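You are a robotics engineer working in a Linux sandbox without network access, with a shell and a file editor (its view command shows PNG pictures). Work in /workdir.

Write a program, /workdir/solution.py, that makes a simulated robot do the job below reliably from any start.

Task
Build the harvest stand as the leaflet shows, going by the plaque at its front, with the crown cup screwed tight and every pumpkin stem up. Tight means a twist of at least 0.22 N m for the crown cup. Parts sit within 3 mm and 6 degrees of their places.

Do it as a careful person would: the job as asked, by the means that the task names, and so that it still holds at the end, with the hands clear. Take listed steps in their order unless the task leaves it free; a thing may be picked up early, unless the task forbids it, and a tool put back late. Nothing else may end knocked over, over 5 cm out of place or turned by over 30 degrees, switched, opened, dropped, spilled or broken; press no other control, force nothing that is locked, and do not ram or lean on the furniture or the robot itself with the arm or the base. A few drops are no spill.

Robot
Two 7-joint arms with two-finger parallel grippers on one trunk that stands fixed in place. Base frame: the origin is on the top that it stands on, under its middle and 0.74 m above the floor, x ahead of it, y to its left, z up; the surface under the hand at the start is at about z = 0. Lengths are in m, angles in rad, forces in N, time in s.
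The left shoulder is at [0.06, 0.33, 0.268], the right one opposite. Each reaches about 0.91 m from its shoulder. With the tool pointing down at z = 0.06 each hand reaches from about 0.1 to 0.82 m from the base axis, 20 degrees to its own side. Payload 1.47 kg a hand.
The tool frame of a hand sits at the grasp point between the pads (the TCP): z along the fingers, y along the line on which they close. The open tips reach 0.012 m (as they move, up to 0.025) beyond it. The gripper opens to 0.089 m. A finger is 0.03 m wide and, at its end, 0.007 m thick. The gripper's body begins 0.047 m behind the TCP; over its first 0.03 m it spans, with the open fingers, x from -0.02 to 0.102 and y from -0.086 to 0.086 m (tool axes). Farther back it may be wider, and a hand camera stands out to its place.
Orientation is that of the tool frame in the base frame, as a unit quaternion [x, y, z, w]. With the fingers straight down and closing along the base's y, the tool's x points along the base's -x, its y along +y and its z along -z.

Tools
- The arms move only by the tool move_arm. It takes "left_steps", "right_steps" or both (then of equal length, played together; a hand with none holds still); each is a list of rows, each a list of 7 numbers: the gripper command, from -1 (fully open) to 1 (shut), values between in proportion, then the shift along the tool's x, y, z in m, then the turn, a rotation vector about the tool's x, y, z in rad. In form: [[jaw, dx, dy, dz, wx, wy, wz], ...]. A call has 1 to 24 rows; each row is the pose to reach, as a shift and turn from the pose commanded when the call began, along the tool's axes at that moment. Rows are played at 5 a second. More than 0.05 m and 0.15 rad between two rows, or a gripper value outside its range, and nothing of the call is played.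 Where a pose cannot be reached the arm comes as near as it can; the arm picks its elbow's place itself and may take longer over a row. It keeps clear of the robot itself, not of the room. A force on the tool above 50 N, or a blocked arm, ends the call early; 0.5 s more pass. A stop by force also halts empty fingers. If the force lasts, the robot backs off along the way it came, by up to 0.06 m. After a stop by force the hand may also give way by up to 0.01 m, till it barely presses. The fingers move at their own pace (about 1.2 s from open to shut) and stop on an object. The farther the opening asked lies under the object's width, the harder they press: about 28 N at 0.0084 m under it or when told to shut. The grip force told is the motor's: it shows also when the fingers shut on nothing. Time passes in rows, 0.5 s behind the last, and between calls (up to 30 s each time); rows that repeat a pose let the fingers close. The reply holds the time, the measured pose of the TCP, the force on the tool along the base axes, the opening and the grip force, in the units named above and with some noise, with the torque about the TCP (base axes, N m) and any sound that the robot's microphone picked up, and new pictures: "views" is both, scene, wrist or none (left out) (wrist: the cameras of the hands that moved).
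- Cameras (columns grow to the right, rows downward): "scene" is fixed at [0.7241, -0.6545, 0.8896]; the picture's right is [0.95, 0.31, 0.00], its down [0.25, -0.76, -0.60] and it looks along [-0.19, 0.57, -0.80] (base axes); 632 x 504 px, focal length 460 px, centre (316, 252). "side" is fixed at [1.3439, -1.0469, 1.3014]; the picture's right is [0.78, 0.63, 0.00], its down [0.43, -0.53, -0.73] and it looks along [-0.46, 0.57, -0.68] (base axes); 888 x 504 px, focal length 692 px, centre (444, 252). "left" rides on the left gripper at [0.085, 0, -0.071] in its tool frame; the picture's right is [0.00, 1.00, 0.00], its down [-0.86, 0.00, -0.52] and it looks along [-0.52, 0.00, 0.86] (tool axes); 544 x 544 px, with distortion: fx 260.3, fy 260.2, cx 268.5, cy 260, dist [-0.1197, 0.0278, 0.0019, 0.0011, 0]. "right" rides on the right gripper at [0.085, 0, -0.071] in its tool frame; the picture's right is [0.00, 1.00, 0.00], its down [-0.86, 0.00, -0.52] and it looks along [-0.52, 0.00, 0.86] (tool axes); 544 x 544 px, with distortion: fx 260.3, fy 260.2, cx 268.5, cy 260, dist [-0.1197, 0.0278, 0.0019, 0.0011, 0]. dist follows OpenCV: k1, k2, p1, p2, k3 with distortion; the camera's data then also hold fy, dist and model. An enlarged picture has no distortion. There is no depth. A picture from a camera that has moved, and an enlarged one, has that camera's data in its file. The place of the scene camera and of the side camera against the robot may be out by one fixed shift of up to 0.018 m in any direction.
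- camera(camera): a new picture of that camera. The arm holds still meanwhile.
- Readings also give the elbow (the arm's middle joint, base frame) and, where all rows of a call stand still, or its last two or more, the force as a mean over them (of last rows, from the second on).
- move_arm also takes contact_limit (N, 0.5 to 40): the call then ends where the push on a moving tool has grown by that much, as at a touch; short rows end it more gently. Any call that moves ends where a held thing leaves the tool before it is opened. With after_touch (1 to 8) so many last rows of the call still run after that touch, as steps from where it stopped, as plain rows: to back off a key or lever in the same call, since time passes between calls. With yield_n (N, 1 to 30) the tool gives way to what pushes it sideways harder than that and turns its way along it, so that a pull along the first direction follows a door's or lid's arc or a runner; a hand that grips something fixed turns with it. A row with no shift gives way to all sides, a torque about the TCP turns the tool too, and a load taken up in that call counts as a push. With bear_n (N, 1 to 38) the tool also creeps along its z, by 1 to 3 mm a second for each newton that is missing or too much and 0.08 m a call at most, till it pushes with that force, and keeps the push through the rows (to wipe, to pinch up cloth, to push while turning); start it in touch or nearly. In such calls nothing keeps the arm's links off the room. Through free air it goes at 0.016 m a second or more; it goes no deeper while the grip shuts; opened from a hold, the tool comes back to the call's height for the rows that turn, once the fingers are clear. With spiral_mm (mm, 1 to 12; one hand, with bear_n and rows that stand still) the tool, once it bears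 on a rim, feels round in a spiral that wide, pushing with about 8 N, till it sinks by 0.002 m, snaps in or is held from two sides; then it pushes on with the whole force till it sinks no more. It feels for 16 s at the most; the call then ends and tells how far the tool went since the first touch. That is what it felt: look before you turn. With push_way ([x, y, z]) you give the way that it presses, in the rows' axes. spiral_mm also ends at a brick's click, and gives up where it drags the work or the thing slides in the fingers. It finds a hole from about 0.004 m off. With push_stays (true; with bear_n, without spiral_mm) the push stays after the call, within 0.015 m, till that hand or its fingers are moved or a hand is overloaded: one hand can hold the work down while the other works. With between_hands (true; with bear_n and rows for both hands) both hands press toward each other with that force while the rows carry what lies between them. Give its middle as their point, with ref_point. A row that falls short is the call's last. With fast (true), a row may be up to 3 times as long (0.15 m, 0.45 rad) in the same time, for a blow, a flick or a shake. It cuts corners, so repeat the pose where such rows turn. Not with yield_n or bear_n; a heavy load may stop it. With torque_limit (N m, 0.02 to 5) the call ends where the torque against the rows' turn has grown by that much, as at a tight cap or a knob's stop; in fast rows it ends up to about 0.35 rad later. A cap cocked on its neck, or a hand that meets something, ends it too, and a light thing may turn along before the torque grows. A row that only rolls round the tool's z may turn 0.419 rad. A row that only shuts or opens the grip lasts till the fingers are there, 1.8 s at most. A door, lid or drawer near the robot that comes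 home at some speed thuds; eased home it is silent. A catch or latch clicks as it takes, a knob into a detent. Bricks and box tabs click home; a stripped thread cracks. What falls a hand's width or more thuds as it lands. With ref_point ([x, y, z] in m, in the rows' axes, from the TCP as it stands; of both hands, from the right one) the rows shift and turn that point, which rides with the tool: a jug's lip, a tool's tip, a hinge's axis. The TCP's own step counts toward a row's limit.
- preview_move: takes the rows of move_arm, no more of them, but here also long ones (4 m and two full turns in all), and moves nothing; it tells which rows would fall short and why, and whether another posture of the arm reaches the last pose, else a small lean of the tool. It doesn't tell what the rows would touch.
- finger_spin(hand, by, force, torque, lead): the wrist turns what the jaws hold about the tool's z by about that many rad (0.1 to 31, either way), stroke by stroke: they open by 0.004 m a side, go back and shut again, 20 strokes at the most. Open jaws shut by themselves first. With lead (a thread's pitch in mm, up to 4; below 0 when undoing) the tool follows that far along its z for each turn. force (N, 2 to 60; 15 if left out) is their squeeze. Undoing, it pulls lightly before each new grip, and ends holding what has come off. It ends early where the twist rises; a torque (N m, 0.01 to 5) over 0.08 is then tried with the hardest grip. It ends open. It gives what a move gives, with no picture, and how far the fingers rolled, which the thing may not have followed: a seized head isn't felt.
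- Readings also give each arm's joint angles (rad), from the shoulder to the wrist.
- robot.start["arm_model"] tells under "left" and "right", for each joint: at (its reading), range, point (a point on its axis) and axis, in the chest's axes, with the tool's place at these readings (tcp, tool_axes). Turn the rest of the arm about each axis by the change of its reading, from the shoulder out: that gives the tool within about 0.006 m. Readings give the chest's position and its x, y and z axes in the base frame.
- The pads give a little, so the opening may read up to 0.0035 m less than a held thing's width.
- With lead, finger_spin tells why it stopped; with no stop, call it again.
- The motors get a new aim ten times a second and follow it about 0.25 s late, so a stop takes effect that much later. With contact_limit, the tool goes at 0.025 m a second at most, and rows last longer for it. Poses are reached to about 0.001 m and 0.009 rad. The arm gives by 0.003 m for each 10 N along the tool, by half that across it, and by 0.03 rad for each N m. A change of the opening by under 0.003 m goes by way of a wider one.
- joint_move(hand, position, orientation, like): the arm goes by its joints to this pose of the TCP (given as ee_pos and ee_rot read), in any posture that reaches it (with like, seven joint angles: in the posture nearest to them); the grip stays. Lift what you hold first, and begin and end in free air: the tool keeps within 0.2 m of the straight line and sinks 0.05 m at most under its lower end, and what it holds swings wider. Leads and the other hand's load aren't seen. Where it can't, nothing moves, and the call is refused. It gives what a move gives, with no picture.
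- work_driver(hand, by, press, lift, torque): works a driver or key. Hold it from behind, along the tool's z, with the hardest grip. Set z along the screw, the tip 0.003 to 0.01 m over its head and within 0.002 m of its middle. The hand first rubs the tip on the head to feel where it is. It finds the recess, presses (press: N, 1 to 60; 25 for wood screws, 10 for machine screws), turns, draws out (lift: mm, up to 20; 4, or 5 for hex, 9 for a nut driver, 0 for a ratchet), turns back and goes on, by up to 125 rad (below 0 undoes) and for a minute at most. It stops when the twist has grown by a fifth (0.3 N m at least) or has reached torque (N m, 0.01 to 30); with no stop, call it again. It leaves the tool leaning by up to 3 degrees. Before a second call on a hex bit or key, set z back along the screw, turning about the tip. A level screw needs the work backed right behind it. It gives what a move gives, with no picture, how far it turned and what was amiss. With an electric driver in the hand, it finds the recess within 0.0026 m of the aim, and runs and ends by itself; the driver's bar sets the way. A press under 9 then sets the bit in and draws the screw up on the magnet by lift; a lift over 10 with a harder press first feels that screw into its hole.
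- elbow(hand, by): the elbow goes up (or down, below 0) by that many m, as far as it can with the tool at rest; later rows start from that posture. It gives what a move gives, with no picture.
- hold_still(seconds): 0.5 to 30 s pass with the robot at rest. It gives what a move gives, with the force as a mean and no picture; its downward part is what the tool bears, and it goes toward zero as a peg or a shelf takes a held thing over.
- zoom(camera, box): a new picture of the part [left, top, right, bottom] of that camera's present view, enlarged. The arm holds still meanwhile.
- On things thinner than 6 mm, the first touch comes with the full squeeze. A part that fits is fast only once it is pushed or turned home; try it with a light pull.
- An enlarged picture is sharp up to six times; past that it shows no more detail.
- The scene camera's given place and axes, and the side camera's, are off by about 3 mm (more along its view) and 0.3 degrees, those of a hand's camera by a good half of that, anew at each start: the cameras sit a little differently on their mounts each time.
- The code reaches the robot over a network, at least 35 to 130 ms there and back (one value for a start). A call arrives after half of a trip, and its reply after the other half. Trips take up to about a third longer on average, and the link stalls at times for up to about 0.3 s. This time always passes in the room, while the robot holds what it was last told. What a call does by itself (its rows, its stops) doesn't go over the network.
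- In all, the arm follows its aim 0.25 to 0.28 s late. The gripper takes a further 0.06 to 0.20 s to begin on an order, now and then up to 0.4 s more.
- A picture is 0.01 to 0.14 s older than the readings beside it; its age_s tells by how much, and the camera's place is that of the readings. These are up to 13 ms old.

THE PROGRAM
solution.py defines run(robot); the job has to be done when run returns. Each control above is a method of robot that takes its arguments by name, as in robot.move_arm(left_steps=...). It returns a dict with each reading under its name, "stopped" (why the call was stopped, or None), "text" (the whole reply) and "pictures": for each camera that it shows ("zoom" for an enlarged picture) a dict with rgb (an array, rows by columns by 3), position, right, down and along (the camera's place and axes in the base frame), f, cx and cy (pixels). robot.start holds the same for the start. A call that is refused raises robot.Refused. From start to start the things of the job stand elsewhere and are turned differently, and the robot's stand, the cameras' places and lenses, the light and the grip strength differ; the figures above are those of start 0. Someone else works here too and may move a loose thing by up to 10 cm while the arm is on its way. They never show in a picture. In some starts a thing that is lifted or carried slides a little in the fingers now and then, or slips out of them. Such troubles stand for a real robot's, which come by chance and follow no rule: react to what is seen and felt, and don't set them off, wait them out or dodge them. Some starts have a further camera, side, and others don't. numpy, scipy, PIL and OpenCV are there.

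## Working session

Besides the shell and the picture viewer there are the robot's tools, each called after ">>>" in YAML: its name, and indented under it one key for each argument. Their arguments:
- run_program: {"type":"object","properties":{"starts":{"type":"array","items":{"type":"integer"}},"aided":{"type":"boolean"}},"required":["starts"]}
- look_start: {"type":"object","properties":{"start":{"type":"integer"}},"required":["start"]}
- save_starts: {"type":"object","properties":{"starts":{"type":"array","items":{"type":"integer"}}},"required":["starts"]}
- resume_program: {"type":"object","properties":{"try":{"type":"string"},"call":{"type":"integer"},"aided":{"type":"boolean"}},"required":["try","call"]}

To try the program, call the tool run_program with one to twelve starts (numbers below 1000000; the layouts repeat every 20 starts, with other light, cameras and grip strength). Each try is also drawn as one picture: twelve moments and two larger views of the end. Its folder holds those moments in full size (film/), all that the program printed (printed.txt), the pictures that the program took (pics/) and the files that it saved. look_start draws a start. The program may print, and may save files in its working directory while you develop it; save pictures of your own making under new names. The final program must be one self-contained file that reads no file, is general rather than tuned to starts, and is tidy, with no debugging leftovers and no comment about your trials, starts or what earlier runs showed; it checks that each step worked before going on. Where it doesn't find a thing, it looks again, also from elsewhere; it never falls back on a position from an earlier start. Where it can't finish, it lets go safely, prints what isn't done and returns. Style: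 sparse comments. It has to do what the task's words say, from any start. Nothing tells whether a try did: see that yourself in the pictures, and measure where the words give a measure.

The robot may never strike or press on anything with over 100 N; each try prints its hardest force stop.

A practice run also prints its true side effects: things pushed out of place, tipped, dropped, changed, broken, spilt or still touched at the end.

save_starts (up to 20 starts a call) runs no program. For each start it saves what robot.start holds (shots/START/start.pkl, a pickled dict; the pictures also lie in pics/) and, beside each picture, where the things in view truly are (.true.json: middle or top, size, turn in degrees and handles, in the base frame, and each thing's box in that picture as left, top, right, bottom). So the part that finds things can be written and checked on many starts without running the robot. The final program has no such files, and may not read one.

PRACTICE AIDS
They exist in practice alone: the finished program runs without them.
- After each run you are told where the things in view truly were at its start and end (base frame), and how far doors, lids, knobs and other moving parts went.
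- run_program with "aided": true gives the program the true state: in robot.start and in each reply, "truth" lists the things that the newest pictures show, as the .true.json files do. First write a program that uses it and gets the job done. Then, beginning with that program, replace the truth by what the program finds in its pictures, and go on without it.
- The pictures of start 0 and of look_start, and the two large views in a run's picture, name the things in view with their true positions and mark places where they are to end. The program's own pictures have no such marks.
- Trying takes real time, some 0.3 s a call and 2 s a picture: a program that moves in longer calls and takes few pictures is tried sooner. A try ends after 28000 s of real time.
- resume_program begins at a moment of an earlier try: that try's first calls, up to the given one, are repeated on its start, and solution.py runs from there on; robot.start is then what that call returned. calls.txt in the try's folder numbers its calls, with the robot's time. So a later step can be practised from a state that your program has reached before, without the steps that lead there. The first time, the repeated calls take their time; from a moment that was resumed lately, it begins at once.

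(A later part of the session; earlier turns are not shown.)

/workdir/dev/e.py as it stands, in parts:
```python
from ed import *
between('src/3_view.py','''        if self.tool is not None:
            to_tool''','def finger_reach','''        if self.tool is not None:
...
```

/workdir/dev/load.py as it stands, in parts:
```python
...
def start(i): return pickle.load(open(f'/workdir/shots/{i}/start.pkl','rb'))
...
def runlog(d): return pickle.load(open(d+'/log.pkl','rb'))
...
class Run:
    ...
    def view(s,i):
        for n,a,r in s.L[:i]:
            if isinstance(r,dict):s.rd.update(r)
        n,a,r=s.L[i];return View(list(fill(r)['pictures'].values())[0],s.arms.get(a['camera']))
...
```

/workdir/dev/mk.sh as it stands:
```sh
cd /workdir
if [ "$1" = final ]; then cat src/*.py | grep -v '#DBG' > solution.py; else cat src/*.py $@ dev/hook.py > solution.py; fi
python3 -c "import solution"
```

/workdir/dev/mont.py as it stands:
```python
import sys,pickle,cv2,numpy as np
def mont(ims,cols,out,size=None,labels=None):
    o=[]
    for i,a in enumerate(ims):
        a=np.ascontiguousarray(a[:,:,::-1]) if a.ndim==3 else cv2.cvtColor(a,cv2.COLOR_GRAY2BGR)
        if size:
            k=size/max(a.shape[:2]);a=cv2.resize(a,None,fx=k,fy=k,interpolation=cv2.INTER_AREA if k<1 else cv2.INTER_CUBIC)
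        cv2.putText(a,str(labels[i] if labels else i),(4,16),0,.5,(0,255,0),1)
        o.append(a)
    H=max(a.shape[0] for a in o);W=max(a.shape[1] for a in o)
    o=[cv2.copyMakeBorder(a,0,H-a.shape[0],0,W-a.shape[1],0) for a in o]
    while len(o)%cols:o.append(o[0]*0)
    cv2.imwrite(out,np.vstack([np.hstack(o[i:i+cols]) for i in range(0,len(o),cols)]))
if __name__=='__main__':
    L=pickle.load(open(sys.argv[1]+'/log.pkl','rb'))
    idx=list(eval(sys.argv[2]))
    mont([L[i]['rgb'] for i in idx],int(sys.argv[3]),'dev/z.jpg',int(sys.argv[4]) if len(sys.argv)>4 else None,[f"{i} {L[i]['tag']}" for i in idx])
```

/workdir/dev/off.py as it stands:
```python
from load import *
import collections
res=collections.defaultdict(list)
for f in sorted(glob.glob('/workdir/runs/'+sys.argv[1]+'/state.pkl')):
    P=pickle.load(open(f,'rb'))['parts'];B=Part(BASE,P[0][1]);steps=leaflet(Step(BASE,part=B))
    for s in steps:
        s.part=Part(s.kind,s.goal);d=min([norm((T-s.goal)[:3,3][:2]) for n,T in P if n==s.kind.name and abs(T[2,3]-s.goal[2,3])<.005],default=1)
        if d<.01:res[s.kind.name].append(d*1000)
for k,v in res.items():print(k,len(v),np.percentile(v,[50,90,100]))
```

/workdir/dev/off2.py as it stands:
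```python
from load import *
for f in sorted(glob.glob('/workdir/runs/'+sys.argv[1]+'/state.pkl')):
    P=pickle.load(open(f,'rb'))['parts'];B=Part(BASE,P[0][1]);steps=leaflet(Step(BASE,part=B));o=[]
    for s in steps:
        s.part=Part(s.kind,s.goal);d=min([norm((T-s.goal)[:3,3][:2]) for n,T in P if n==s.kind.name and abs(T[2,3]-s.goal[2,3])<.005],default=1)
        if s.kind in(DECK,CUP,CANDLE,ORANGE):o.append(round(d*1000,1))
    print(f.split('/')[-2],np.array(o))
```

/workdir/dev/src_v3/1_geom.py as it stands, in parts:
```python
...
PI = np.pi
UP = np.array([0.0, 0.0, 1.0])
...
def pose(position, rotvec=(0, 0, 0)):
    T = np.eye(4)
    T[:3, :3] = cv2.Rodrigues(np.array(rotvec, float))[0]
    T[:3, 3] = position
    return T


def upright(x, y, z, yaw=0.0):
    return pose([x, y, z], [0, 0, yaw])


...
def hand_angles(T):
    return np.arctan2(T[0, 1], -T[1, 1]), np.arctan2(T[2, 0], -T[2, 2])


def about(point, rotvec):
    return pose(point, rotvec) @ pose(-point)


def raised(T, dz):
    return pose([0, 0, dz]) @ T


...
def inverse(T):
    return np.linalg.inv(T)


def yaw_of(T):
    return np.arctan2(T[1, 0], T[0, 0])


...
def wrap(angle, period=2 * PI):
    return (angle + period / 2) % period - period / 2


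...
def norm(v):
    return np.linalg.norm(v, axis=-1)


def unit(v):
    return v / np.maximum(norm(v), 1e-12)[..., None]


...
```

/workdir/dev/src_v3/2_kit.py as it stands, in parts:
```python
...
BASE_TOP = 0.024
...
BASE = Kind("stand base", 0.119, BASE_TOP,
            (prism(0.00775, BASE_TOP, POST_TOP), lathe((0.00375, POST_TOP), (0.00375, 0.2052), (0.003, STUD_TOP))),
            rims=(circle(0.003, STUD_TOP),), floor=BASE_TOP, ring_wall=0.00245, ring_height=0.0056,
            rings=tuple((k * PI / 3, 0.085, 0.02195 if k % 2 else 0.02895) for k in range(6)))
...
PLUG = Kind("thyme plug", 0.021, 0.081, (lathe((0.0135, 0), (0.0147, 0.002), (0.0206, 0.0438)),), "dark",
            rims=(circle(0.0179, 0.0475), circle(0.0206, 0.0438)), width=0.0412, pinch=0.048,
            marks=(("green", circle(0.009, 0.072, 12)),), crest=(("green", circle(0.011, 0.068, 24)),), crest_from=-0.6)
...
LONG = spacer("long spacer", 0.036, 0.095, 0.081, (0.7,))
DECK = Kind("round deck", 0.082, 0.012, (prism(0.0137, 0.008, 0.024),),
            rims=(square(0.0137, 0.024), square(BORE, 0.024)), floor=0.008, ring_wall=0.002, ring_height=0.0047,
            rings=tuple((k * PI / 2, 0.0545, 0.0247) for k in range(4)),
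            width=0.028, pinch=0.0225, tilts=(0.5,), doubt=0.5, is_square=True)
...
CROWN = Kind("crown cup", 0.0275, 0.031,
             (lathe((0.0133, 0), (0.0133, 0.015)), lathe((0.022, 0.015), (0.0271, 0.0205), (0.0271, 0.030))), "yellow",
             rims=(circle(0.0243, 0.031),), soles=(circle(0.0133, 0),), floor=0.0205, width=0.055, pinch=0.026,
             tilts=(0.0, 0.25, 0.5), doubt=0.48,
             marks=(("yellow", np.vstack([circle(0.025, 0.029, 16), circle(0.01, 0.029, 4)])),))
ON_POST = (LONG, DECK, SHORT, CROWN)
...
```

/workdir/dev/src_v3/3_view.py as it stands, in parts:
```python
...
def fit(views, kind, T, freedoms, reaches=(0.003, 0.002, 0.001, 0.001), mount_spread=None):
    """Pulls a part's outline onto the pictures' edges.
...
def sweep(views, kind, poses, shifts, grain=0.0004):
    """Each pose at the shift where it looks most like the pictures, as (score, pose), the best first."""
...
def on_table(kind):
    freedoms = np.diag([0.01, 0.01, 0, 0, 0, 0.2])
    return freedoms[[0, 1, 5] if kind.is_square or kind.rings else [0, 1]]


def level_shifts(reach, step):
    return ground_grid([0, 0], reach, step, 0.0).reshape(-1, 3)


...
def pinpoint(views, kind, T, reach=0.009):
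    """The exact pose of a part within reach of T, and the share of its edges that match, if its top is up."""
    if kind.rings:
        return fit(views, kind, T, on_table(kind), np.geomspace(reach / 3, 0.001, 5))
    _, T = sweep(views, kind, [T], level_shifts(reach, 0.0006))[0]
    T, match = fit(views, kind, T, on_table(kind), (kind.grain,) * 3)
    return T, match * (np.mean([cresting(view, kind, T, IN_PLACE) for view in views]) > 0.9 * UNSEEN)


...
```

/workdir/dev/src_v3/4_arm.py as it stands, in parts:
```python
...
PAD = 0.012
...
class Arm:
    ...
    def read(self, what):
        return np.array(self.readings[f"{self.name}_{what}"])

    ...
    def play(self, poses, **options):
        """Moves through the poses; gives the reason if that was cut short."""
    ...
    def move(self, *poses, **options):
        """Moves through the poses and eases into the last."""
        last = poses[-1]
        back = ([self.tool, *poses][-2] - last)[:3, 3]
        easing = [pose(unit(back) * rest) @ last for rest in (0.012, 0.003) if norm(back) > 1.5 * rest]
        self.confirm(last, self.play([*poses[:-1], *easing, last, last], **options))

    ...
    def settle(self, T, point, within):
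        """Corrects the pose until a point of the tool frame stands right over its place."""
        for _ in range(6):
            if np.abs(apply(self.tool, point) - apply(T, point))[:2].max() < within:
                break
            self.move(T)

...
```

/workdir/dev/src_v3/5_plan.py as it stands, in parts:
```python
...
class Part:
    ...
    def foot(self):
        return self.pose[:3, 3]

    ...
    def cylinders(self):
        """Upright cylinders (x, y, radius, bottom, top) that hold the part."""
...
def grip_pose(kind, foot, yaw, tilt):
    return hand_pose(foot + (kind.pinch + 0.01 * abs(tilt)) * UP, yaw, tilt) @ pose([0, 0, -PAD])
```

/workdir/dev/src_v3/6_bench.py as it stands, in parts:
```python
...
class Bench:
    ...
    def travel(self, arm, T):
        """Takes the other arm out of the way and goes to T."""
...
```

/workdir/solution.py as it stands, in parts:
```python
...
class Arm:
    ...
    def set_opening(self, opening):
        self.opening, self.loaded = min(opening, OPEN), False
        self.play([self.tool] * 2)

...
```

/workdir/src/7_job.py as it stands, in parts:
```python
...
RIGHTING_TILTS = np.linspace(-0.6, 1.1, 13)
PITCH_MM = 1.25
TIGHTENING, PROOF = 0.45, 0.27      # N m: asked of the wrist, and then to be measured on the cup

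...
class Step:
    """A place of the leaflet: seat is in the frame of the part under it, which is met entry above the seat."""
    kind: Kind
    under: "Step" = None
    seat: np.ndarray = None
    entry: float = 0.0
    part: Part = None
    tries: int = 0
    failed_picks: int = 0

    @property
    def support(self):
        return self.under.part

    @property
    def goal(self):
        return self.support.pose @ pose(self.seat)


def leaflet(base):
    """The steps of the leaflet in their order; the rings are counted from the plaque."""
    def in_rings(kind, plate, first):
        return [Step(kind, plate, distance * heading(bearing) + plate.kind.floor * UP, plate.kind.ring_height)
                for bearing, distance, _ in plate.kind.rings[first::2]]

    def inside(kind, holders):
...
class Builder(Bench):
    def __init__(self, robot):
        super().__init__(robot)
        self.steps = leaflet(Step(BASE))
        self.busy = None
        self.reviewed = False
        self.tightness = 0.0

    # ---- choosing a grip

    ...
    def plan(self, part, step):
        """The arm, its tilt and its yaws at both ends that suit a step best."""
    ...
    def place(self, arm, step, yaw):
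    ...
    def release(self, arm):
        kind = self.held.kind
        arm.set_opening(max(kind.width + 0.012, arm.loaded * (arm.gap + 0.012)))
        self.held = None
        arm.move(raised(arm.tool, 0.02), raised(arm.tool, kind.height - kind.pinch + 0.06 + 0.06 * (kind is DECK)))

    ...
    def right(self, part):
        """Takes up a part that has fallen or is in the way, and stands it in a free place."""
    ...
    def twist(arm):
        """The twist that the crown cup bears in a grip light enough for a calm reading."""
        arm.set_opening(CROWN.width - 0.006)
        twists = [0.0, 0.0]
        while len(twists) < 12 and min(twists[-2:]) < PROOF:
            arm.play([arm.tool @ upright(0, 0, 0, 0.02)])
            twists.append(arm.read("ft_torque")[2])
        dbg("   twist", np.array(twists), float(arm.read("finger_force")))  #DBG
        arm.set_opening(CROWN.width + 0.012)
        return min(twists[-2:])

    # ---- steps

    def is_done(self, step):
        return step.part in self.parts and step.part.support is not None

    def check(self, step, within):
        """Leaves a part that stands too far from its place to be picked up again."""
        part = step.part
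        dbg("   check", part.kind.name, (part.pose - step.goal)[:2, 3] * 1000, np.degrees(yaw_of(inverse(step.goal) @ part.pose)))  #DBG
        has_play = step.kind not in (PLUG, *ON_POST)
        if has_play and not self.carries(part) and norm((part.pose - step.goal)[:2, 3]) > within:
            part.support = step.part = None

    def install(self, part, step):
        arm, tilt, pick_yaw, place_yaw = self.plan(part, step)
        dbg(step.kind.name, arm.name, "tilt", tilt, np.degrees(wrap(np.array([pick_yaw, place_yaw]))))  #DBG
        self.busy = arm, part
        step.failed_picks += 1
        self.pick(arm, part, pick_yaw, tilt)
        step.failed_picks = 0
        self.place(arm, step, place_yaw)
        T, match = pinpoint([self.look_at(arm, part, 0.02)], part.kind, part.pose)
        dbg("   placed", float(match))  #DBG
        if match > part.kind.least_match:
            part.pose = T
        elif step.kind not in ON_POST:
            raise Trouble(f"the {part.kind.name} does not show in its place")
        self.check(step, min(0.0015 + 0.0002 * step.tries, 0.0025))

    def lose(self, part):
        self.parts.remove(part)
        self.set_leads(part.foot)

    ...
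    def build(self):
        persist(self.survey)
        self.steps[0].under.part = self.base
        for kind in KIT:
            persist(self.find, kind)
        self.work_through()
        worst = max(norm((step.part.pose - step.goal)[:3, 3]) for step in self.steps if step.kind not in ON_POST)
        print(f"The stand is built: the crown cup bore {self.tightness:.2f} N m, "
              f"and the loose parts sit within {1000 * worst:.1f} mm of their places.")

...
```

```bash
cd /workdir && python3 - <<'E'
p='src/7_job.py';s=open(p).read()
def sub(a,b):
    global s
    assert s.count(a)==1,(a,s.count(a));s=s.replace(a,b)
sub("""PITCH_MM = 1.25
""","""PLAY = 0.001
PITCH_MM = 1.25
""")
sub("""    @property
    def goal(self):
        return self.support.pose @ pose(self.seat)
""","""    @property
    def ideal(self):
        return (self.support.pose if self.under.kind in (BASE, CROWN) else self.under.ideal) @ pose(self.seat)

    @property
    def goal(self):
        \"\"\"The seat, with its play used to make up for the errors of the parts under it.\"\"\"
        seat = self.support.pose @ pose(self.seat)
        error = (self.ideal - seat)[:3, 3] * [1, 1, 0]
        return pose(unit(error) * min(norm(error), PLAY * self.has_play)) @ seat

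    @property
    def has_play(self):
        return self.kind not in (PLUG, *ON_POST)
""")
sub("""        has_play = step.kind not in (PLUG, *ON_POST)
        if has_play and not""","""        if step.has_play and not""")
sub("""        self.place(arm, step, place_yaw)
        T, match""","""        self.place(arm, step, place_yaw)
        self.inspect(arm, step)

    def inspect(self, arm, step):
        part = step.part
        T, match""")
sub("""    def lose(self, part):
""","""    def is_turned(self, step):
        if not step.kind.is_square or not self.is_done(step):
            return False
        return abs(wrap(yaw_of(step.part.pose) - yaw_of(step.goal), PI / 2)) > (0.022 if step.kind is DECK else 0.06)

    def square_up(self, step):
        \"\"\"Brings a part that has turned on the post into line, by pinching it.\"\"\"
        part = step.part
        arm, tilt, _, yaw = self.plan(part, step)
        dbg("SQUARE", part.kind.name, arm.name, tilt, np.degrees(yaw))  #DBG
        grip = grip_pose(part.kind, step.goal[:3, 3], yaw, tilt)
        self.busy = arm, part
        arm.opening = part.kind.width + 0.012
        self.travel(arm, raised(grip, step.entry + 0.03))
        arm.move(grip, contact_limit=5)
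        arm.settle(grip, PAD * UP, 0.0004)
        arm.grip(part.kind.width)
        self.held, part.pose = part, step.goal
        self.release(arm)
        self.inspect(arm, step)

    def lose(self, part):
""")
sub("""        self.reviewed = False
        if strays:
            self.right(max(strays, key=lambda stray: (stray.kind is DECK, stray.foot[2])))
""","""        former = self.steps[self.steps.index(step) - 1]
        self.reviewed = False
        if strays:
            self.right(max(strays, key=lambda stray: (stray.kind is DECK, stray.foot[2])))
        elif self.is_turned(former) and step.tries < 6:
            self.square_up(former)
""")
sub("""        worst = max(norm((step.part.pose - step.goal)[:3, 3]) for step in self.steps if step.kind not in ON_POST)
""","""        worst = max(norm((step.part.pose - step.ideal)[:3, 3]) for step in self.steps if step.has_play)
""")
open(p,'w').write(s)
E
cat > dev/job5.py <<'E'


_rel=Builder.release
def _release(self,arm):
    k=self.held.kind
    if k.is_square and k not in DONE and self.held.support:
        DONE.add(k)
        a=np.radians(5.5 if k is not DECK else 4.0)*(1 if int(self.robot.start['left_ee_pos'][0]*1e4)%2 else -1)
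        arm.play([about(self.held.foot,a*UP*f)@arm.tool for f in (.3,.6,1,1,1)])
        dbg("TWISTED",k.name,np.degrees(a))
    _rel(self,arm)
DONE=set()
Builder.release=_release
E
sh dev/mk.sh dev/job5.py
```

```text
(no output)
```

>>> run_program:
  starts: [48,49,50,57]

```text
start 48: the program ran to its end; ended at 1008 s after 647 calls; force stops 0; side effects: none; picture: runs/029_start48/film.png
truly, at the start (base frame, m): stand base middle [0.457, -0.042, 0.103], turned 91.0 degrees; thumb pot middle [0.598, -0.457, 0.031], turned 94.0 degrees; thyme plug middle [0.509, -0.463, 0.049], turned 94.0 degrees; baby pumpkin middle [0.409, -0.47, 0.029], turned 94.0 degrees; thumb pot middle [0.592, -0.362, 0.031], turned 94.0 degrees; thyme plug middle [0.503, -0.368, 0.049], turned 94.0 degrees; baby pumpkin middle [0.402, -0.375, 0.029], turned 134.0 degrees; thumb pot middle [0.585, -0.268, 0.031], turned 94.0 degrees; thyme plug middle [0.496, -0.273, 0.049], turned 94.0 degrees; baby pumpkin middle [0.396, -0.28, 0.029], turned 174.0 degrees; long spacer middle [0.347, 0.383, 0.056], turned 91.0 degrees; short spacer middle [0.417, 0.384, 0.033], turned 91.0 degrees; round deck middle [0.405, 0.244, 0.02], turned 91.0 degrees; candle cup middle [0.524, 0.16, 0.019], turned 91.0 degrees; beeswax candle middle [0.523, 0.308, 0.031], turned 91.0 degrees; candle cup middle [0.523, 0.235, 0.019], turned 91.0 degrees
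truly, at the end (base frame, m): stand base middle [0.457, -0.042, 0.103], turned 91.0 degrees; thumb pot middle [0.499, -0.115, 0.047], turned 85.0 degrees; thyme plug middle [0.5, -0.115, 0.07], turned 91.0 degrees; baby pumpkin middle [0.415, -0.115, 0.045], turned 54.0 degrees; thumb pot middle [0.371, -0.043, 0.047], turned 153.0 degrees; thyme plug middle [0.371, -0.042, 0.07], turned 164.0 degrees; baby pumpkin middle [0.415, 0.031, 0.045], turned -135.0 degrees; thumb pot middle [0.498, 0.032, 0.047], turned 85.0 degrees; thyme plug middle [0.499, 0.032, 0.07], turned 71.0 degrees; baby pumpkin middle [0.541, -0.04, 0.045], turned -135.0 degrees; long spacer middle [0.457, -0.042, 0.071], turned -178.0 degrees; short spacer middle [0.457, -0.041, 0.168], turned 91.0 degrees; round deck middle [0.457, -0.041, 0.131], turned -180.0 degrees; candle cup middle [0.456, 0.013, 0.138], turned 70.0 degrees; beeswax candle middle [0.456, 0.014, 0.154], turned 71.0 degrees; candle cup middle [0.456, -0.095, 0.138], turned 53.0 degrees
The stand is built: the crown cup bore 0.36 N m, and the loose parts sit within 1.6 mm of their places.
real 1200 cpu 57

start 49: the program ran to its end; ended at 1027 s after 660 calls; force stops 0; side effects: none; picture: runs/029_start49/film.png
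truly, at the start (base frame, m): stand base middle [0.479, -0.046, 0.103], turned 92.0 degrees; thumb pot middle [0.594, -0.433, 0.031], turned 92.0 degrees; thyme plug middle [0.505, -0.436, 0.049], turned 92.0 degrees; baby pumpkin middle [0.405, -0.441, 0.029], turned 92.0 degrees; thumb pot middle [0.59, -0.338, 0.031], turned 92.0 degrees; thyme plug middle [0.501, -0.341, 0.049], turned 92.0 degrees; baby pumpkin middle [0.401, -0.346, 0.029], turned 132.0 degrees; thumb pot middle [0.586, -0.243, 0.031], turned 92.0 degrees; thyme plug middle [0.497, -0.246, 0.049], turned 92.0 degrees; baby pumpkin middle [0.397, -0.25, 0.029], turned 172.0 degrees; long spacer middle [0.35, 0.365, 0.056], turned 90.0 degrees; short spacer middle [0.42, 0.365, 0.033], turned 90.0 degrees; round deck middle [0.407, 0.225, 0.02], turned 90.0 degrees; candle cup middle [0.525, 0.14, 0.019], turned 90.0 degrees; beeswax candle middle [0.525, 0.288, 0.031], turned 90.0 degrees; candle cup middle [0.525, 0.215, 0.019], turned 90.0 degrees
truly, at the end (base frame, m): stand base middle [0.479, -0.046, 0.103], turned 92.0 degrees; thumb pot middle [0.523, -0.119, 0.047], turned 86.0 degrees; thyme plug middle [0.524, -0.119, 0.07], turned 87.0 degrees; baby pumpkin middle [0.439, -0.12, 0.045], turned -6.0 degrees; thumb pot middle [0.393, -0.05, 0.047], turned 155.0 degrees; thyme plug middle [0.394, -0.05, 0.07], turned 166.0 degrees; baby pumpkin middle [0.434, 0.026, 0.045], turned -135.0 degrees; thumb pot middle [0.518, 0.029, 0.047], turned 85.0 degrees; thyme plug middle [0.519, 0.029, 0.07], turned 75.0 degrees; baby pumpkin middle [0.563, -0.044, 0.045], turned 104.0 degrees; long spacer middle [0.479, -0.046, 0.071], turned -178.0 degrees; short spacer middle [0.478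, -0.046, 0.168], turned 92.0 degrees; round deck middle [0.478, -0.046, 0.131], turned -178.0 degrees; candle cup middle [0.476, 0.01, 0.138], turned 62.0 degrees; beeswax candle middle [0.477, 0.009, 0.154], turned 71.0 degrees; candle cup middle [0.48, -0.1, 0.138], turned 53.0 degrees
The stand is built: the crown cup bore 0.39 N m, and the loose parts sit within 1.3 mm of their places.
real 1224 cpu 69

start 50: the program ran to its end; ended at 1018 s after 651 calls; force stops 0; side effects: none; picture: runs/029_start50/film.png
truly, at the start (base frame, m): stand base middle [0.45, -0.046, 0.103], turned 92.0 degrees; thumb pot middle [0.593, -0.43, 0.031], turned 91.0 degrees; thyme plug middle [0.504, -0.432, 0.049], turned 91.0 degrees; baby pumpkin middle [0.403, -0.435, 0.029], turned 91.0 degrees; thumb pot middle [0.591, -0.336, 0.031], turned 91.0 degrees; thyme plug middle [0.502, -0.337, 0.049], turned 91.0 degrees; baby pumpkin middle [0.401, -0.339, 0.029], turned 131.0 degrees; thumb pot middle [0.589, -0.241, 0.031], turned 91.0 degrees; thyme plug middle [0.5, -0.242, 0.049], turned 91.0 degrees; baby pumpkin middle [0.399, -0.244, 0.029], turned 171.0 degrees; long spacer middle [0.35, 0.365, 0.056], turned 90.0 degrees; short spacer middle [0.42, 0.365, 0.033], turned 90.0 degrees; round deck middle [0.407, 0.225, 0.02], turned 90.0 degrees; candle cup middle [0.525, 0.14, 0.019], turned 90.0 degrees; beeswax candle middle [0.525, 0.288, 0.031], turned 90.0 degrees; candle cup middle [0.525, 0.215, 0.019], turned 90.0 degrees
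truly, at the end (base frame, m): stand base middle [0.486, -0.031, 0.103], turned 91.0 degrees; thumb pot middle [0.53, -0.104, 0.047], turned 84.0 degrees; thyme plug middle [0.532, -0.103, 0.07], turned 55.0 degrees; baby pumpkin middle [0.445, -0.105, 0.045], turned -8.0 degrees; thumb pot middle [0.401, -0.033, 0.047], turned 132.0 degrees; thyme plug middle [0.401, -0.032, 0.07], turned 176.0 degrees; baby pumpkin middle [0.442, 0.041, 0.045], turned -139.0 degrees; thumb pot middle [0.527, 0.044, 0.047], turned 82.0 degrees; thyme plug middle [0.528, 0.044, 0.07], turned 68.0 degrees; baby pumpkin middle [0.57, -0.029, 0.045], turned 142.0 degrees; long spacer middle [0.486, -0.031, 0.071], turned 179.0 degrees; short spacer middle [0.486, -0.031, 0.168], turned 92.0 degrees; round deck middle [0.486, -0.031, 0.131], turned -179.0 degrees; candle cup middle [0.485, 0.024, 0.138], turned 65.0 degrees; beeswax candle middle [0.484, 0.024, 0.154], turned 69.0 degrees; candle cup middle [0.487, -0.084, 0.138], turned 51.0 degrees
The stand is built: the crown cup bore 0.28 N m, and the loose parts sit within 1.7 mm of their places.
real 1206 cpu 71

start 57: the program ran to its end; ended at 1040 s after 650 calls; force stops 0; side effects: none; picture: runs/029_start57/film.png
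truly, at the start (base frame, m): stand base middle [0.437, -0.045, 0.103], turned 136.0 degrees; thumb pot middle [0.796, -0.233, 0.031], turned 139.0 degrees; thyme plug middle [0.737, -0.3, 0.049], turned 139.0 degrees; baby pumpkin middle [0.672, -0.376, 0.029], turned 139.0 degrees; thumb pot middle [0.724, -0.171, 0.031], turned 139.0 degrees; thyme plug middle [0.665, -0.238, 0.049], turned 139.0 degrees; baby pumpkin middle [0.6, -0.314, 0.029], turned 179.0 degrees; thumb pot middle [0.652, -0.108, 0.031], turned 139.0 degrees; thyme plug middle [0.593, -0.176, 0.049], turned 139.0 degrees; baby pumpkin middle [0.528, -0.252, 0.029], turned -141.0 degrees; long spacer middle [0.06, 0.152, 0.056], turned 135.0 degrees; short spacer middle [0.11, 0.202, 0.033], turned 135.0 degrees; round deck middle [0.199, 0.093, 0.02], turned 135.0 degrees; candle cup middle [0.343, 0.117, 0.019], turned 135.0 degrees; beeswax candle middle [0.238, 0.221, 0.031], turned 135.0 degrees; candle cup middle [0.29, 0.17, 0.019], turned 135.0 degrees
truly, at the end (base frame, m): stand base middle [0.437, -0.045, 0.103], turned 136.0 degrees; thumb pot middle [0.52, -0.064, 0.047], turned -175.0 degrees; thyme plug middle [0.518, -0.065, 0.07], turned -117.0 degrees; baby pumpkin middle [0.461, -0.126, 0.045], turned 6.0 degrees; thumb pot middle [0.378, -0.106, 0.047], turned 105.0 degrees; thyme plug middle [0.379, -0.104, 0.07], turned 147.0 degrees; baby pumpkin middle [0.356, -0.025, 0.045], turned -14.0 degrees; thumb pot middle [0.413, 0.037, 0.047], turned -175.0 degrees; thyme plug middle [0.412, 0.037, 0.07], turned -161.0 degrees; baby pumpkin middle [0.495, 0.017, 0.045], turned -95.0 degrees; long spacer middle [0.437, -0.045, 0.071], turned -48.0 degrees; short spacer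 middle [0.437, -0.045, 0.168], turned -134.0 degrees; round deck middle [0.437, -0.045, 0.131], turned 46.0 degrees; candle cup middle [0.399, -0.007, 0.138], turned 71.0 degrees; beeswax candle middle [0.399, -0.007, 0.154], turned 111.0 degrees; candle cup middle [0.477, -0.082, 0.138], turned 111.0 degrees
the left hand found no way: it found no way there; nothing moved; trying again
The stand is built: the crown cup bore 0.32 N m, and the loose parts sit within 2.1 mm of their places.
real 1239 cpu 56
```

```bash
cd /workdir && for d in runs/029*; do echo "== $d"; grep -E 'TWISTED|SQUARE|check (round|long|short)|TROUBLE|twist \[' $d/dbg.txt | cut -c1-100; done; cd dev; python3 off2.py '029*'; python3 off.py '029*'
```

```text
== runs/029_start48
303 TWISTED long spacer 5.5
306    check long spacer [0.0, 0.0] -0.0
318    check long spacer [-0.0, -0.0] -0.0
345 TWISTED round deck 4.0
348    check round deck [-0.01, -0.34] 3.63
348 SQUARE round deck right 0.5 0.9
364    check round deck [0.32, -0.54] 0.27
540 TWISTED short spacer 5.5
543    check short spacer [0.11, -0.35] 4.33
543 SQUARE short spacer right 0.0 0.86
556    check short spacer [0.9, -0.23] 0.06
589    twist [0.0, 0.0, 0.36, 0.36] 11.0
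643    check long spacer [0.0, -0.0] -0.0
643    check round deck [-0.29, 0.4] -0.09
643    check short spacer [0.9, -0.23] 0.06
== runs/029_start49
299 TWISTED long spacer -5.5
302    check long spacer [0.18, -0.02] -4.38
314    check long spacer [0.18, -0.02] -4.38
314 SQUARE long spacer right 0.7 2.15
325    check long spacer [1.45, 0.27] -0.23
333    check long spacer [1.45, 0.27] -0.23
356 TWISTED round deck -4.0
359    check round deck [0.27, -0.34] -3.76
359 SQUARE round deck right 0.5 2.2
373    check round deck [0.48, -0.59] 0.2
575 TWISTED short spacer -5.5
578    check short spacer [0.21, 0.06] -4.74
578 SQUARE short spacer right 0.0 2.29
589    check short spacer [-0.44, 0.42] -0.29
621    twist [0.0, 0.0, 0.39, 0.44] 12.0
656    check long spacer [1.45, 0.27] -0.23
656    check round deck [-0.38, -0.3] 0.11
656    check short spacer [-0.44, 0.42] -0.29
== runs/029_start50
317 TWISTED long spacer 5.5
320    check long spacer [0.38, 0.45] 4.06
332    check long spacer [0.38, 0.45] 4.06
332 SQUARE long spacer right 0.7 1.35
342    check long spacer [1.06, 0.42] -0.24
350    check long spacer [1.07, 0.42] -0.24
378 TWISTED round deck 4.0
381    check round deck [0.3, -0.34] 3.99
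381 SQUARE round deck right 0.5 1.15
393    check round deck [0.75, 0.06] -0.34
560 TWISTED short spacer 5.5
563    check short spacer [0.12, -0.08] 4.21
563 SQUARE short spacer right 0.0 1.32
575    check short spacer [0.27, 0.24] -0.02
611    twist [0.0, 0.0, 0.3, 0.24, 0.3, 0.21, 0.28, 0.29] 12.8
647    check long spacer [1.07, 0.41] -0.24
647    check round deck [0.19, -0.51] -0.39
647    check short spacer [0.27, 0.24] -0.02
== runs/029_start57
314 TWISTED long spacer -5.5
317    check long spacer [0.0, 0.0] 0.0
319 TROUBLE the left hand found no way: it found no way there; nothing moved
330    check long spacer [0.0, 0.0] 0.0
355 TWISTED round deck -4.0
358    check round deck [-0.31, 0.12] -3.98
358 SQUARE round deck left 0.5 315.98
373    check round deck [-0.75, -0.77] 0.19
554 TWISTED short spacer -5.5
557    check short spacer [-0.11, -0.31] -4.37
557 SQUARE short spacer right 0.0 46.07
573    check short spacer [0.34, 0.58] 0.02
608    twist [0.0, 0.0, 0.32, 0.32] 12.3
645    check long spacer [0.0, 0.0] 0.0
645    check round deck [-1.09, 0.09] -0.01
645    check short spacer [0.34, 0.58] 0.02
029_start48 [0.5 1.  1.6 1.3 1.2 1.3 1.2 1.2]
029_start49 [0.5 0.4 1.3 0.6 1.  0.8 0.5 1.1]
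029_start50 [0.5 0.5 0.8 0.7 0.7 0.2 1.1 0.5]
029_start57 [1.1 0.3 0.9 1.1 0.5 0.6 2.1 1. ]
thumb pot 12 [0.51 0.96 1.39]
thyme plug 12 [1.22 1.68 1.7 ]
white pumpkin 12 [0.98 1.71 1.81]
long spacer 4 [0.57 1.37 1.47]
round deck 4 [0.52 0.93 1.09]
candle cup 8 [0.85 1.38 1.56]
candle 8 [0.86 1.26 1.3 ]
orange pumpkin 12 [1.01 1.27 2.13]
short spacer 4 [0.64 0.86 0.93]
crown cup 4 [0.35 0.64 0.75]
```

```bash
cd /workdir/dev && cat > tw.py <<'E'
from load import *
for d in sys.argv[1:]:
    L=runlog('/workdir/runs/'+d);print('==',d)
    idx=[i for i,(n,a,r) in enumerate(L) if n=='finger_spin']
    first=[i for i in idx if L[i][2]['stopped']][0]
    for i in range(first,idx[-1]+10):
        n,a,r=L[i]
        if not isinstance(r,dict) or n=='zoom':break
        h=L[first][1]['hand'];T=pose(r[h+'_ee_pos'],Rotation.from_quat(r[h+'_ee_rot']).as_rotvec())
        print(i,n[:6],np.round(T[:3,3]*1000,1),'yaw %.2f'%np.degrees(hand_angles(T)[0]),r[h+'_ft_force'],r[h+'_ft_torque'],r[h+'_finger_gap'],r[h+'_finger_force'],r.get('fingers rolled',''))
    print([l for l in L[first][2]['text'].splitlines() if not l.startswith(('left','right','chest','time'))])
E
python3 tw.py 028_start40 029_start50 029_start48 028_start41
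```

```text
== 028_start40
602 finger [475.4 -45.2 229.2] yaw -25.88 [-0.7, 0.3, 0.9] [-0.01, -0.01, 0.01] 0.0678 0.1 6.842
603 move_a [475.4 -45.2 229.3] yaw -25.88 [0.6, 0.2, -0.1] [0.01, 0.07, 0.01] 0.0535 9.8 
604 move_a [475.3 -45.2 229.3] yaw -26.60 [-0.2, 0.4, 1.0] [0.09, -0.05, 0.22] 0.0535 10.5 
605 move_a [475.4 -45.2 229.3] yaw -27.54 [0.4, 0.5, 0.8] [-0.02, 0.02, 0.17] 0.0531 9.1 
606 move_a [475.4 -45.2 229.3] yaw -28.96 [0.5, 0.2, 1.0] [0.0, -0.01, 0.13] 0.0531 9.2 
607 move_a [475.1 -45.2 229.3] yaw -30.27 [0.8, 1.2, -0.2] [0.04, 0.01, 0.09] 0.053 8.8 
608 move_a [475.4 -45.3 229.3] yaw -30.96 [-0.5, 2.9, 0.5] [-0.04, 0.04, 0.15] 0.053 8.5 
609 move_a [475.2 -45.2 229.3] yaw -32.27 [-0.1, 1.4, 0.2] [0.04, -0.01, 0.22] 0.053 8.0 
610 move_a [475.  -45.  229.4] yaw -33.61 [0.1, 0.6, 0.6] [-0.11, 0.08, 0.19] 0.053 8.0 
611 move_a [475.4 -45.3 229.4] yaw -34.55 [1.1, -1.1, -0.8] [0.03, -0.08, 0.16] 0.053 8.1 
612 move_a [475.3 -45.3 229.5] yaw -35.64 [-0.5, -0.6, 0.0] [-0.02, 0.03, 0.27] 0.053 8.2 
613 move_a [475.3 -45.3 229.6] yaw -36.73 [-0.4, -0.3, 0.2] [-0.02, 0.0, 0.25] 0.0536 8.9 
614 move_a [475.4 -45.4 228.9] yaw -37.20 [-0.6, 0.2, 0.0] [-0.03, -0.01, 0.02] 0.0668 0.2 
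615 joint_ [475.9 -45.6 230.4] yaw -42.20 [0.4, 0.2, -0.5] [0.03, -0.01, 0.0] 0.0668 0.0 
616 finger [475.6 -47.1 232.1] yaw -29.66 [0.2, -0.1, -0.6] [-0.02, 0.0, -0.02] 0.0674 0.0 2.81
617 move_a [475.6 -47.1 232.1] yaw -29.66 [0.0, -1.2, -0.8] [-0.08, 0.03, 0.12] 0.053 9.8 
618 move_a [475.6 -47.1 232.1] yaw -30.02 [-0.1, -0.8, 0.5] [-0.1, 0.08, 0.3] 0.053 9.5 
619 move_a [475.6 -47.2 232.1] yaw -30.96 [-0.1, 0.3, 0.7] [0.0, 0.02, 0.33] 0.053 10.1 
620 move_a [475.6 -47.2 232. ] yaw -31.58 [0.0, 0.8, -0.1] [0.03, 0.01, 0.03] 0.0672 0.0 
621 move_a [475.6 -47.2 232. ] yaw -31.58 [-0.5, -0.9, 0.7] [0.02, -0.02, -0.02] 0.0672 0.0 
622 move_a [477.3 -45.2 297.1] yaw -31.58 [0.2, 0.3, 1.0] [0.01, 0.0, -0.01] 0.0672 0.1 
['fingers rolled: 6.842', 'strokes: 5', 'stopped: the twist at the wrist rose to the torque asked for']
== 029_start50
604 finger [485.7 -31.2 229.6] yaw -22.60 [0.1, -0.3, -0.5] [-0.02, 0.0, 0.01] 0.0666 0.0 6.859
605 move_a [485.6 -31.3 229.7] yaw -22.48 [-0.3, -0.9, 0.6] [-0.06, 0.03, 0.07] 0.0536 11.2 
606 move_a [485.7 -31.3 229.7] yaw -22.96 [0.1, -0.1, 0.6] [-0.03, 0.03, 0.3] 0.0536 11.3 
607 move_a [485.7 -31.4 229.6] yaw -24.35 [0.2, -0.3, -0.5] [0.0, 0.0, 0.24] 0.0536 12.5 
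608 move_a [485.7 -31.4 229.6] yaw -25.29 [-0.3, -0.3, 0.4] [0.01, 0.01, 0.3] 0.0536 12.8 
609 move_a [485.5 -31.3 229.6] yaw -26.49 [0.7, 0.0, -0.1] [0.02, -0.09, 0.21] 0.0536 12.7 
610 move_a [485.5 -31.3 229.7] yaw -27.66 [0.0, -0.2, -0.6] [-0.02, -0.03, 0.28] 0.0542 12.5 
611 move_a [485.5 -31.2 229.9] yaw -29.07 [-0.1, -0.2, 0.2] [-0.04, 0.0, 0.29] 0.0542 12.8 
612 move_a [485.4 -31.3 229.7] yaw -29.66 [-0.4, 0.2, 0.0] [-0.02, -0.01, -0.02] 0.0676 0.1 
613 move_a [485.4 -31.3 229.7] yaw -29.66 [0.1, 0.3, -0.2] [-0.03, -0.02, 0.0] 0.0676 0.1 
['fingers rolled: 6.859', 'strokes: 5', 'stopped: the twist at the wrist rose to the torque asked for']
== 029_start48
586 finger [456.9 -41.7 230.5] yaw -36.36 [-0.9, 1.4, 0.4] [-0.03, 0.0, -0.01] 0.0666 0.1 7.034
587 move_a [457.  -41.7 230.5] yaw -36.36 [0.7, -0.3, 0.7] [-0.11, 0.07, 0.14] 0.0532 10.9 
588 move_a [457.  -41.7 230.5] yaw -36.72 [1.0, -0.4, 0.8] [0.0, 0.02, 0.36] 0.0532 11.0 
589 move_a [457.  -41.7 230.5] yaw -37.81 [-0.2, -0.9, -0.5] [-0.01, 0.02, 0.36] 0.0532 11.0 
590 move_a [457.  -41.7 230.4] yaw -38.54 [-0.9, 0.3, -0.1] [-0.03, 0.03, 0.02] 0.0672 0.0 
591 move_a [457.  -41.7 230.4] yaw -38.54 [0.1, 0.6, 0.5] [-0.01, -0.02, -0.03] 0.0672 0.1 
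592 move_a [457.5 -40.4 296.4] yaw -38.54 [-0.2, -0.3, -0.7] [-0.02, -0.02, -0.02] 0.0672 0.2 
['fingers rolled: 7.034', 'strokes: 5', 'stopped: the twist at the wrist rose to the torque asked for']
== 028_start41
671 finger [456.  -36.4 231.6] yaw 79.29 [0.3, 0.1, 0.5] [0.01, 0.02, 0.0] 0.0669 0.0 10.158
672 move_a [456.  -36.4 231.6] yaw 79.29 [0.4, -1.2, -0.4] [0.0, -0.04, 0.11] 0.0526 12.1 
673 move_a [456.  -36.4 231.6] yaw 78.88 [-0.3, 0.8, 0.7] [0.0, -0.02, 0.29] 0.0534 11.8 
674 move_a [456.  -36.3 231.6] yaw 77.91 [-0.2, -0.3, -0.5] [-0.02, -0.01, 0.36] 0.0534 11.3 
675 move_a [456.3 -35.7 232.3] yaw 77.09 [0.4, 0.3, 0.2] [-0.02, -0.01, -0.01] 0.0671 0.1 
676 move_a [456.3 -35.8 232.4] yaw 77.09 [-0.3, 0.0, 1.1] [-0.03, 0.03, 0.02] 0.0671 0.1 
677 move_a [455.9 -34.3 297. ] yaw 77.09 [-0.5, 0.4, -0.1] [0.0, -0.01, 0.05] 0.0671 0.3 
['fingers rolled: 10.158', 'strokes: 8', 'stopped: the twist at the wrist rose to the torque asked for']
```

```bash
cd /workdir/dev && cat > pp.py <<'E'
from load import *
for d,i in(('029_start48',306),('029_start57',317),('029_start49',302),('029_start50',320),('029_start49',325),('029_start50',342)):
    R=Run(d);v=R.view(i);B=R.state['parts'][0][1];G=B@pose(BASE_TOP*UP)
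    b=Part(BASE,B);v.hiders=[(x,y,r+.001,l+.002,h) for x,y,r,l,h in b.cylinders() if h>.035]
    f=sweep([v],LONG,[G@upright(0,0,0,k*.04) for k in range(-3,4)],level_shifts(.009,.0006))
    T,m=fit([v],LONG,f[0][1],on_table(LONG),(LONG.grain,)*3)
    T0,m0=pinpoint([v],LONG,G)
    print(d,i,[(round(s,2),round(np.degrees(yaw_of(inverse(G)@P)))) for s,P in f[:4]],(T-G)[:2,3]*1000,np.degrees(yaw_of(inverse(G)@T)).round(2),round(m,2),'| old',np.degrees(yaw_of(inverse(G)@T0)).round(2),round(m0,2))
E
python3 pp.py
```

```text
029_start48 306 [(0.52, 5), (0.43, 7), (0.42, 2), (0.25, 0)] [ 1.29 -0.4 ] 4.73 0.99 | old 4.72 0.99
029_start57 317 [(0.55, -5), (0.43, -2), (0.39, -7), (0.31, 0)] [ 0.04 -0.62] -4.44 1.0 | old -4.22 0.43
029_start49 302 [(0.55, -5), (0.45, -2), (0.43, -7), (0.29, 0)] [ 0.9  -0.51] -4.53 0.98 | old -4.52 0.98
029_start50 320 [(0.55, 5), (0.42, 2), (0.41, 7), (0.26, 0)] [ 0.95 -0.02] 4.67 0.98 | old 4.67 0.98
029_start49 325 [(0.57, 0), (0.49, -2), (0.42, 2), (0.27, -5)] [ 1.37 -0.7 ] -0.2 0.99 | old -0.2 0.99
029_start50 342 [(0.57, 0), (0.47, 2), (0.39, -2), (0.27, 5)] [ 0.85 -0.1 ] 0.46 1.0 | old 0.46 1.0
```

```bash
cd /workdir && python3 - <<'E'
def edit(p,pairs):
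    s=open(p).read()
    for a,b in pairs:
        assert s.count(a)==1,(a,s.count(a));s=s.replace(a,b)
    open(p,'w').write(s)
edit('src/3_view.py',[("""    _, T = sweep(views, kind, [T], level_shifts(reach, 0.0006))[0]
""","""    turns = np.arange(-3, 4) * 0.04 if kind.is_square else [0.0]
    _, T = sweep(views, kind, [T @ upright(0, 0, 0, turn) for turn in turns], level_shifts(reach, 0.0006))[0]
""")])
s=open('src/7_job.py').read()
a=s.index('        """The twist that the crown cup bears');b=s.index('    # ---- steps')
s=s[:a]+'''        """The twist that the crown cup bears, in a grip no harder than needed so that the reading stays calm."""
        for squeeze in (0.006, 0.0075):
            arm.set_opening(CROWN.width - squeeze)
            twists = [0.0, 0.0]
            while len(twists) < 8 and min(twists[-2:]) < PROOF:
                arm.play([arm.tool @ upright(0, 0, 0, 0.02)])
                twists.append(arm.read("ft_torque")[2])
            dbg("   twist", np.array(twists), float(arm.read("finger_force")))  #DBG
            arm.set_opening(CROWN.width + 0.012)
            if min(twists[-2:]) >= PROOF:
                break
        return min(twists[-2:])

'''+s[b:]
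open('src/7_job.py','w').write(s)
E
sh dev/mk.sh final; wc -l solution.py; grep -n -E 'dbg|LOG\b|NOTES|pickle|open\(|truth' solution.py; awk 'length>120' solution.py; md5sum solution.py; python3 - <<'E'
import ast,re
src=open('/workdir/solution.py').read();t=ast.parse(src)
names=set()
for n in ast.walk(t):
    if isinstance(n,(ast.FunctionDef,ast.ClassDef)):names.add(n.name)
    elif isinstance(n,ast.Name) and isinstance(n.ctx,ast.Store):names.add(n.id)
    elif isinstance(n,ast.alias):names.add(n.asname or n.name)
print('used once:',[n for n in names if len(re.findall(r'\b'+re.escape(n)+r'\b',src))<2])
E
```

```text
1826 solution.py
1326533a72af3ccf8d70d3e25863f5de  solution.py
used once: []
```

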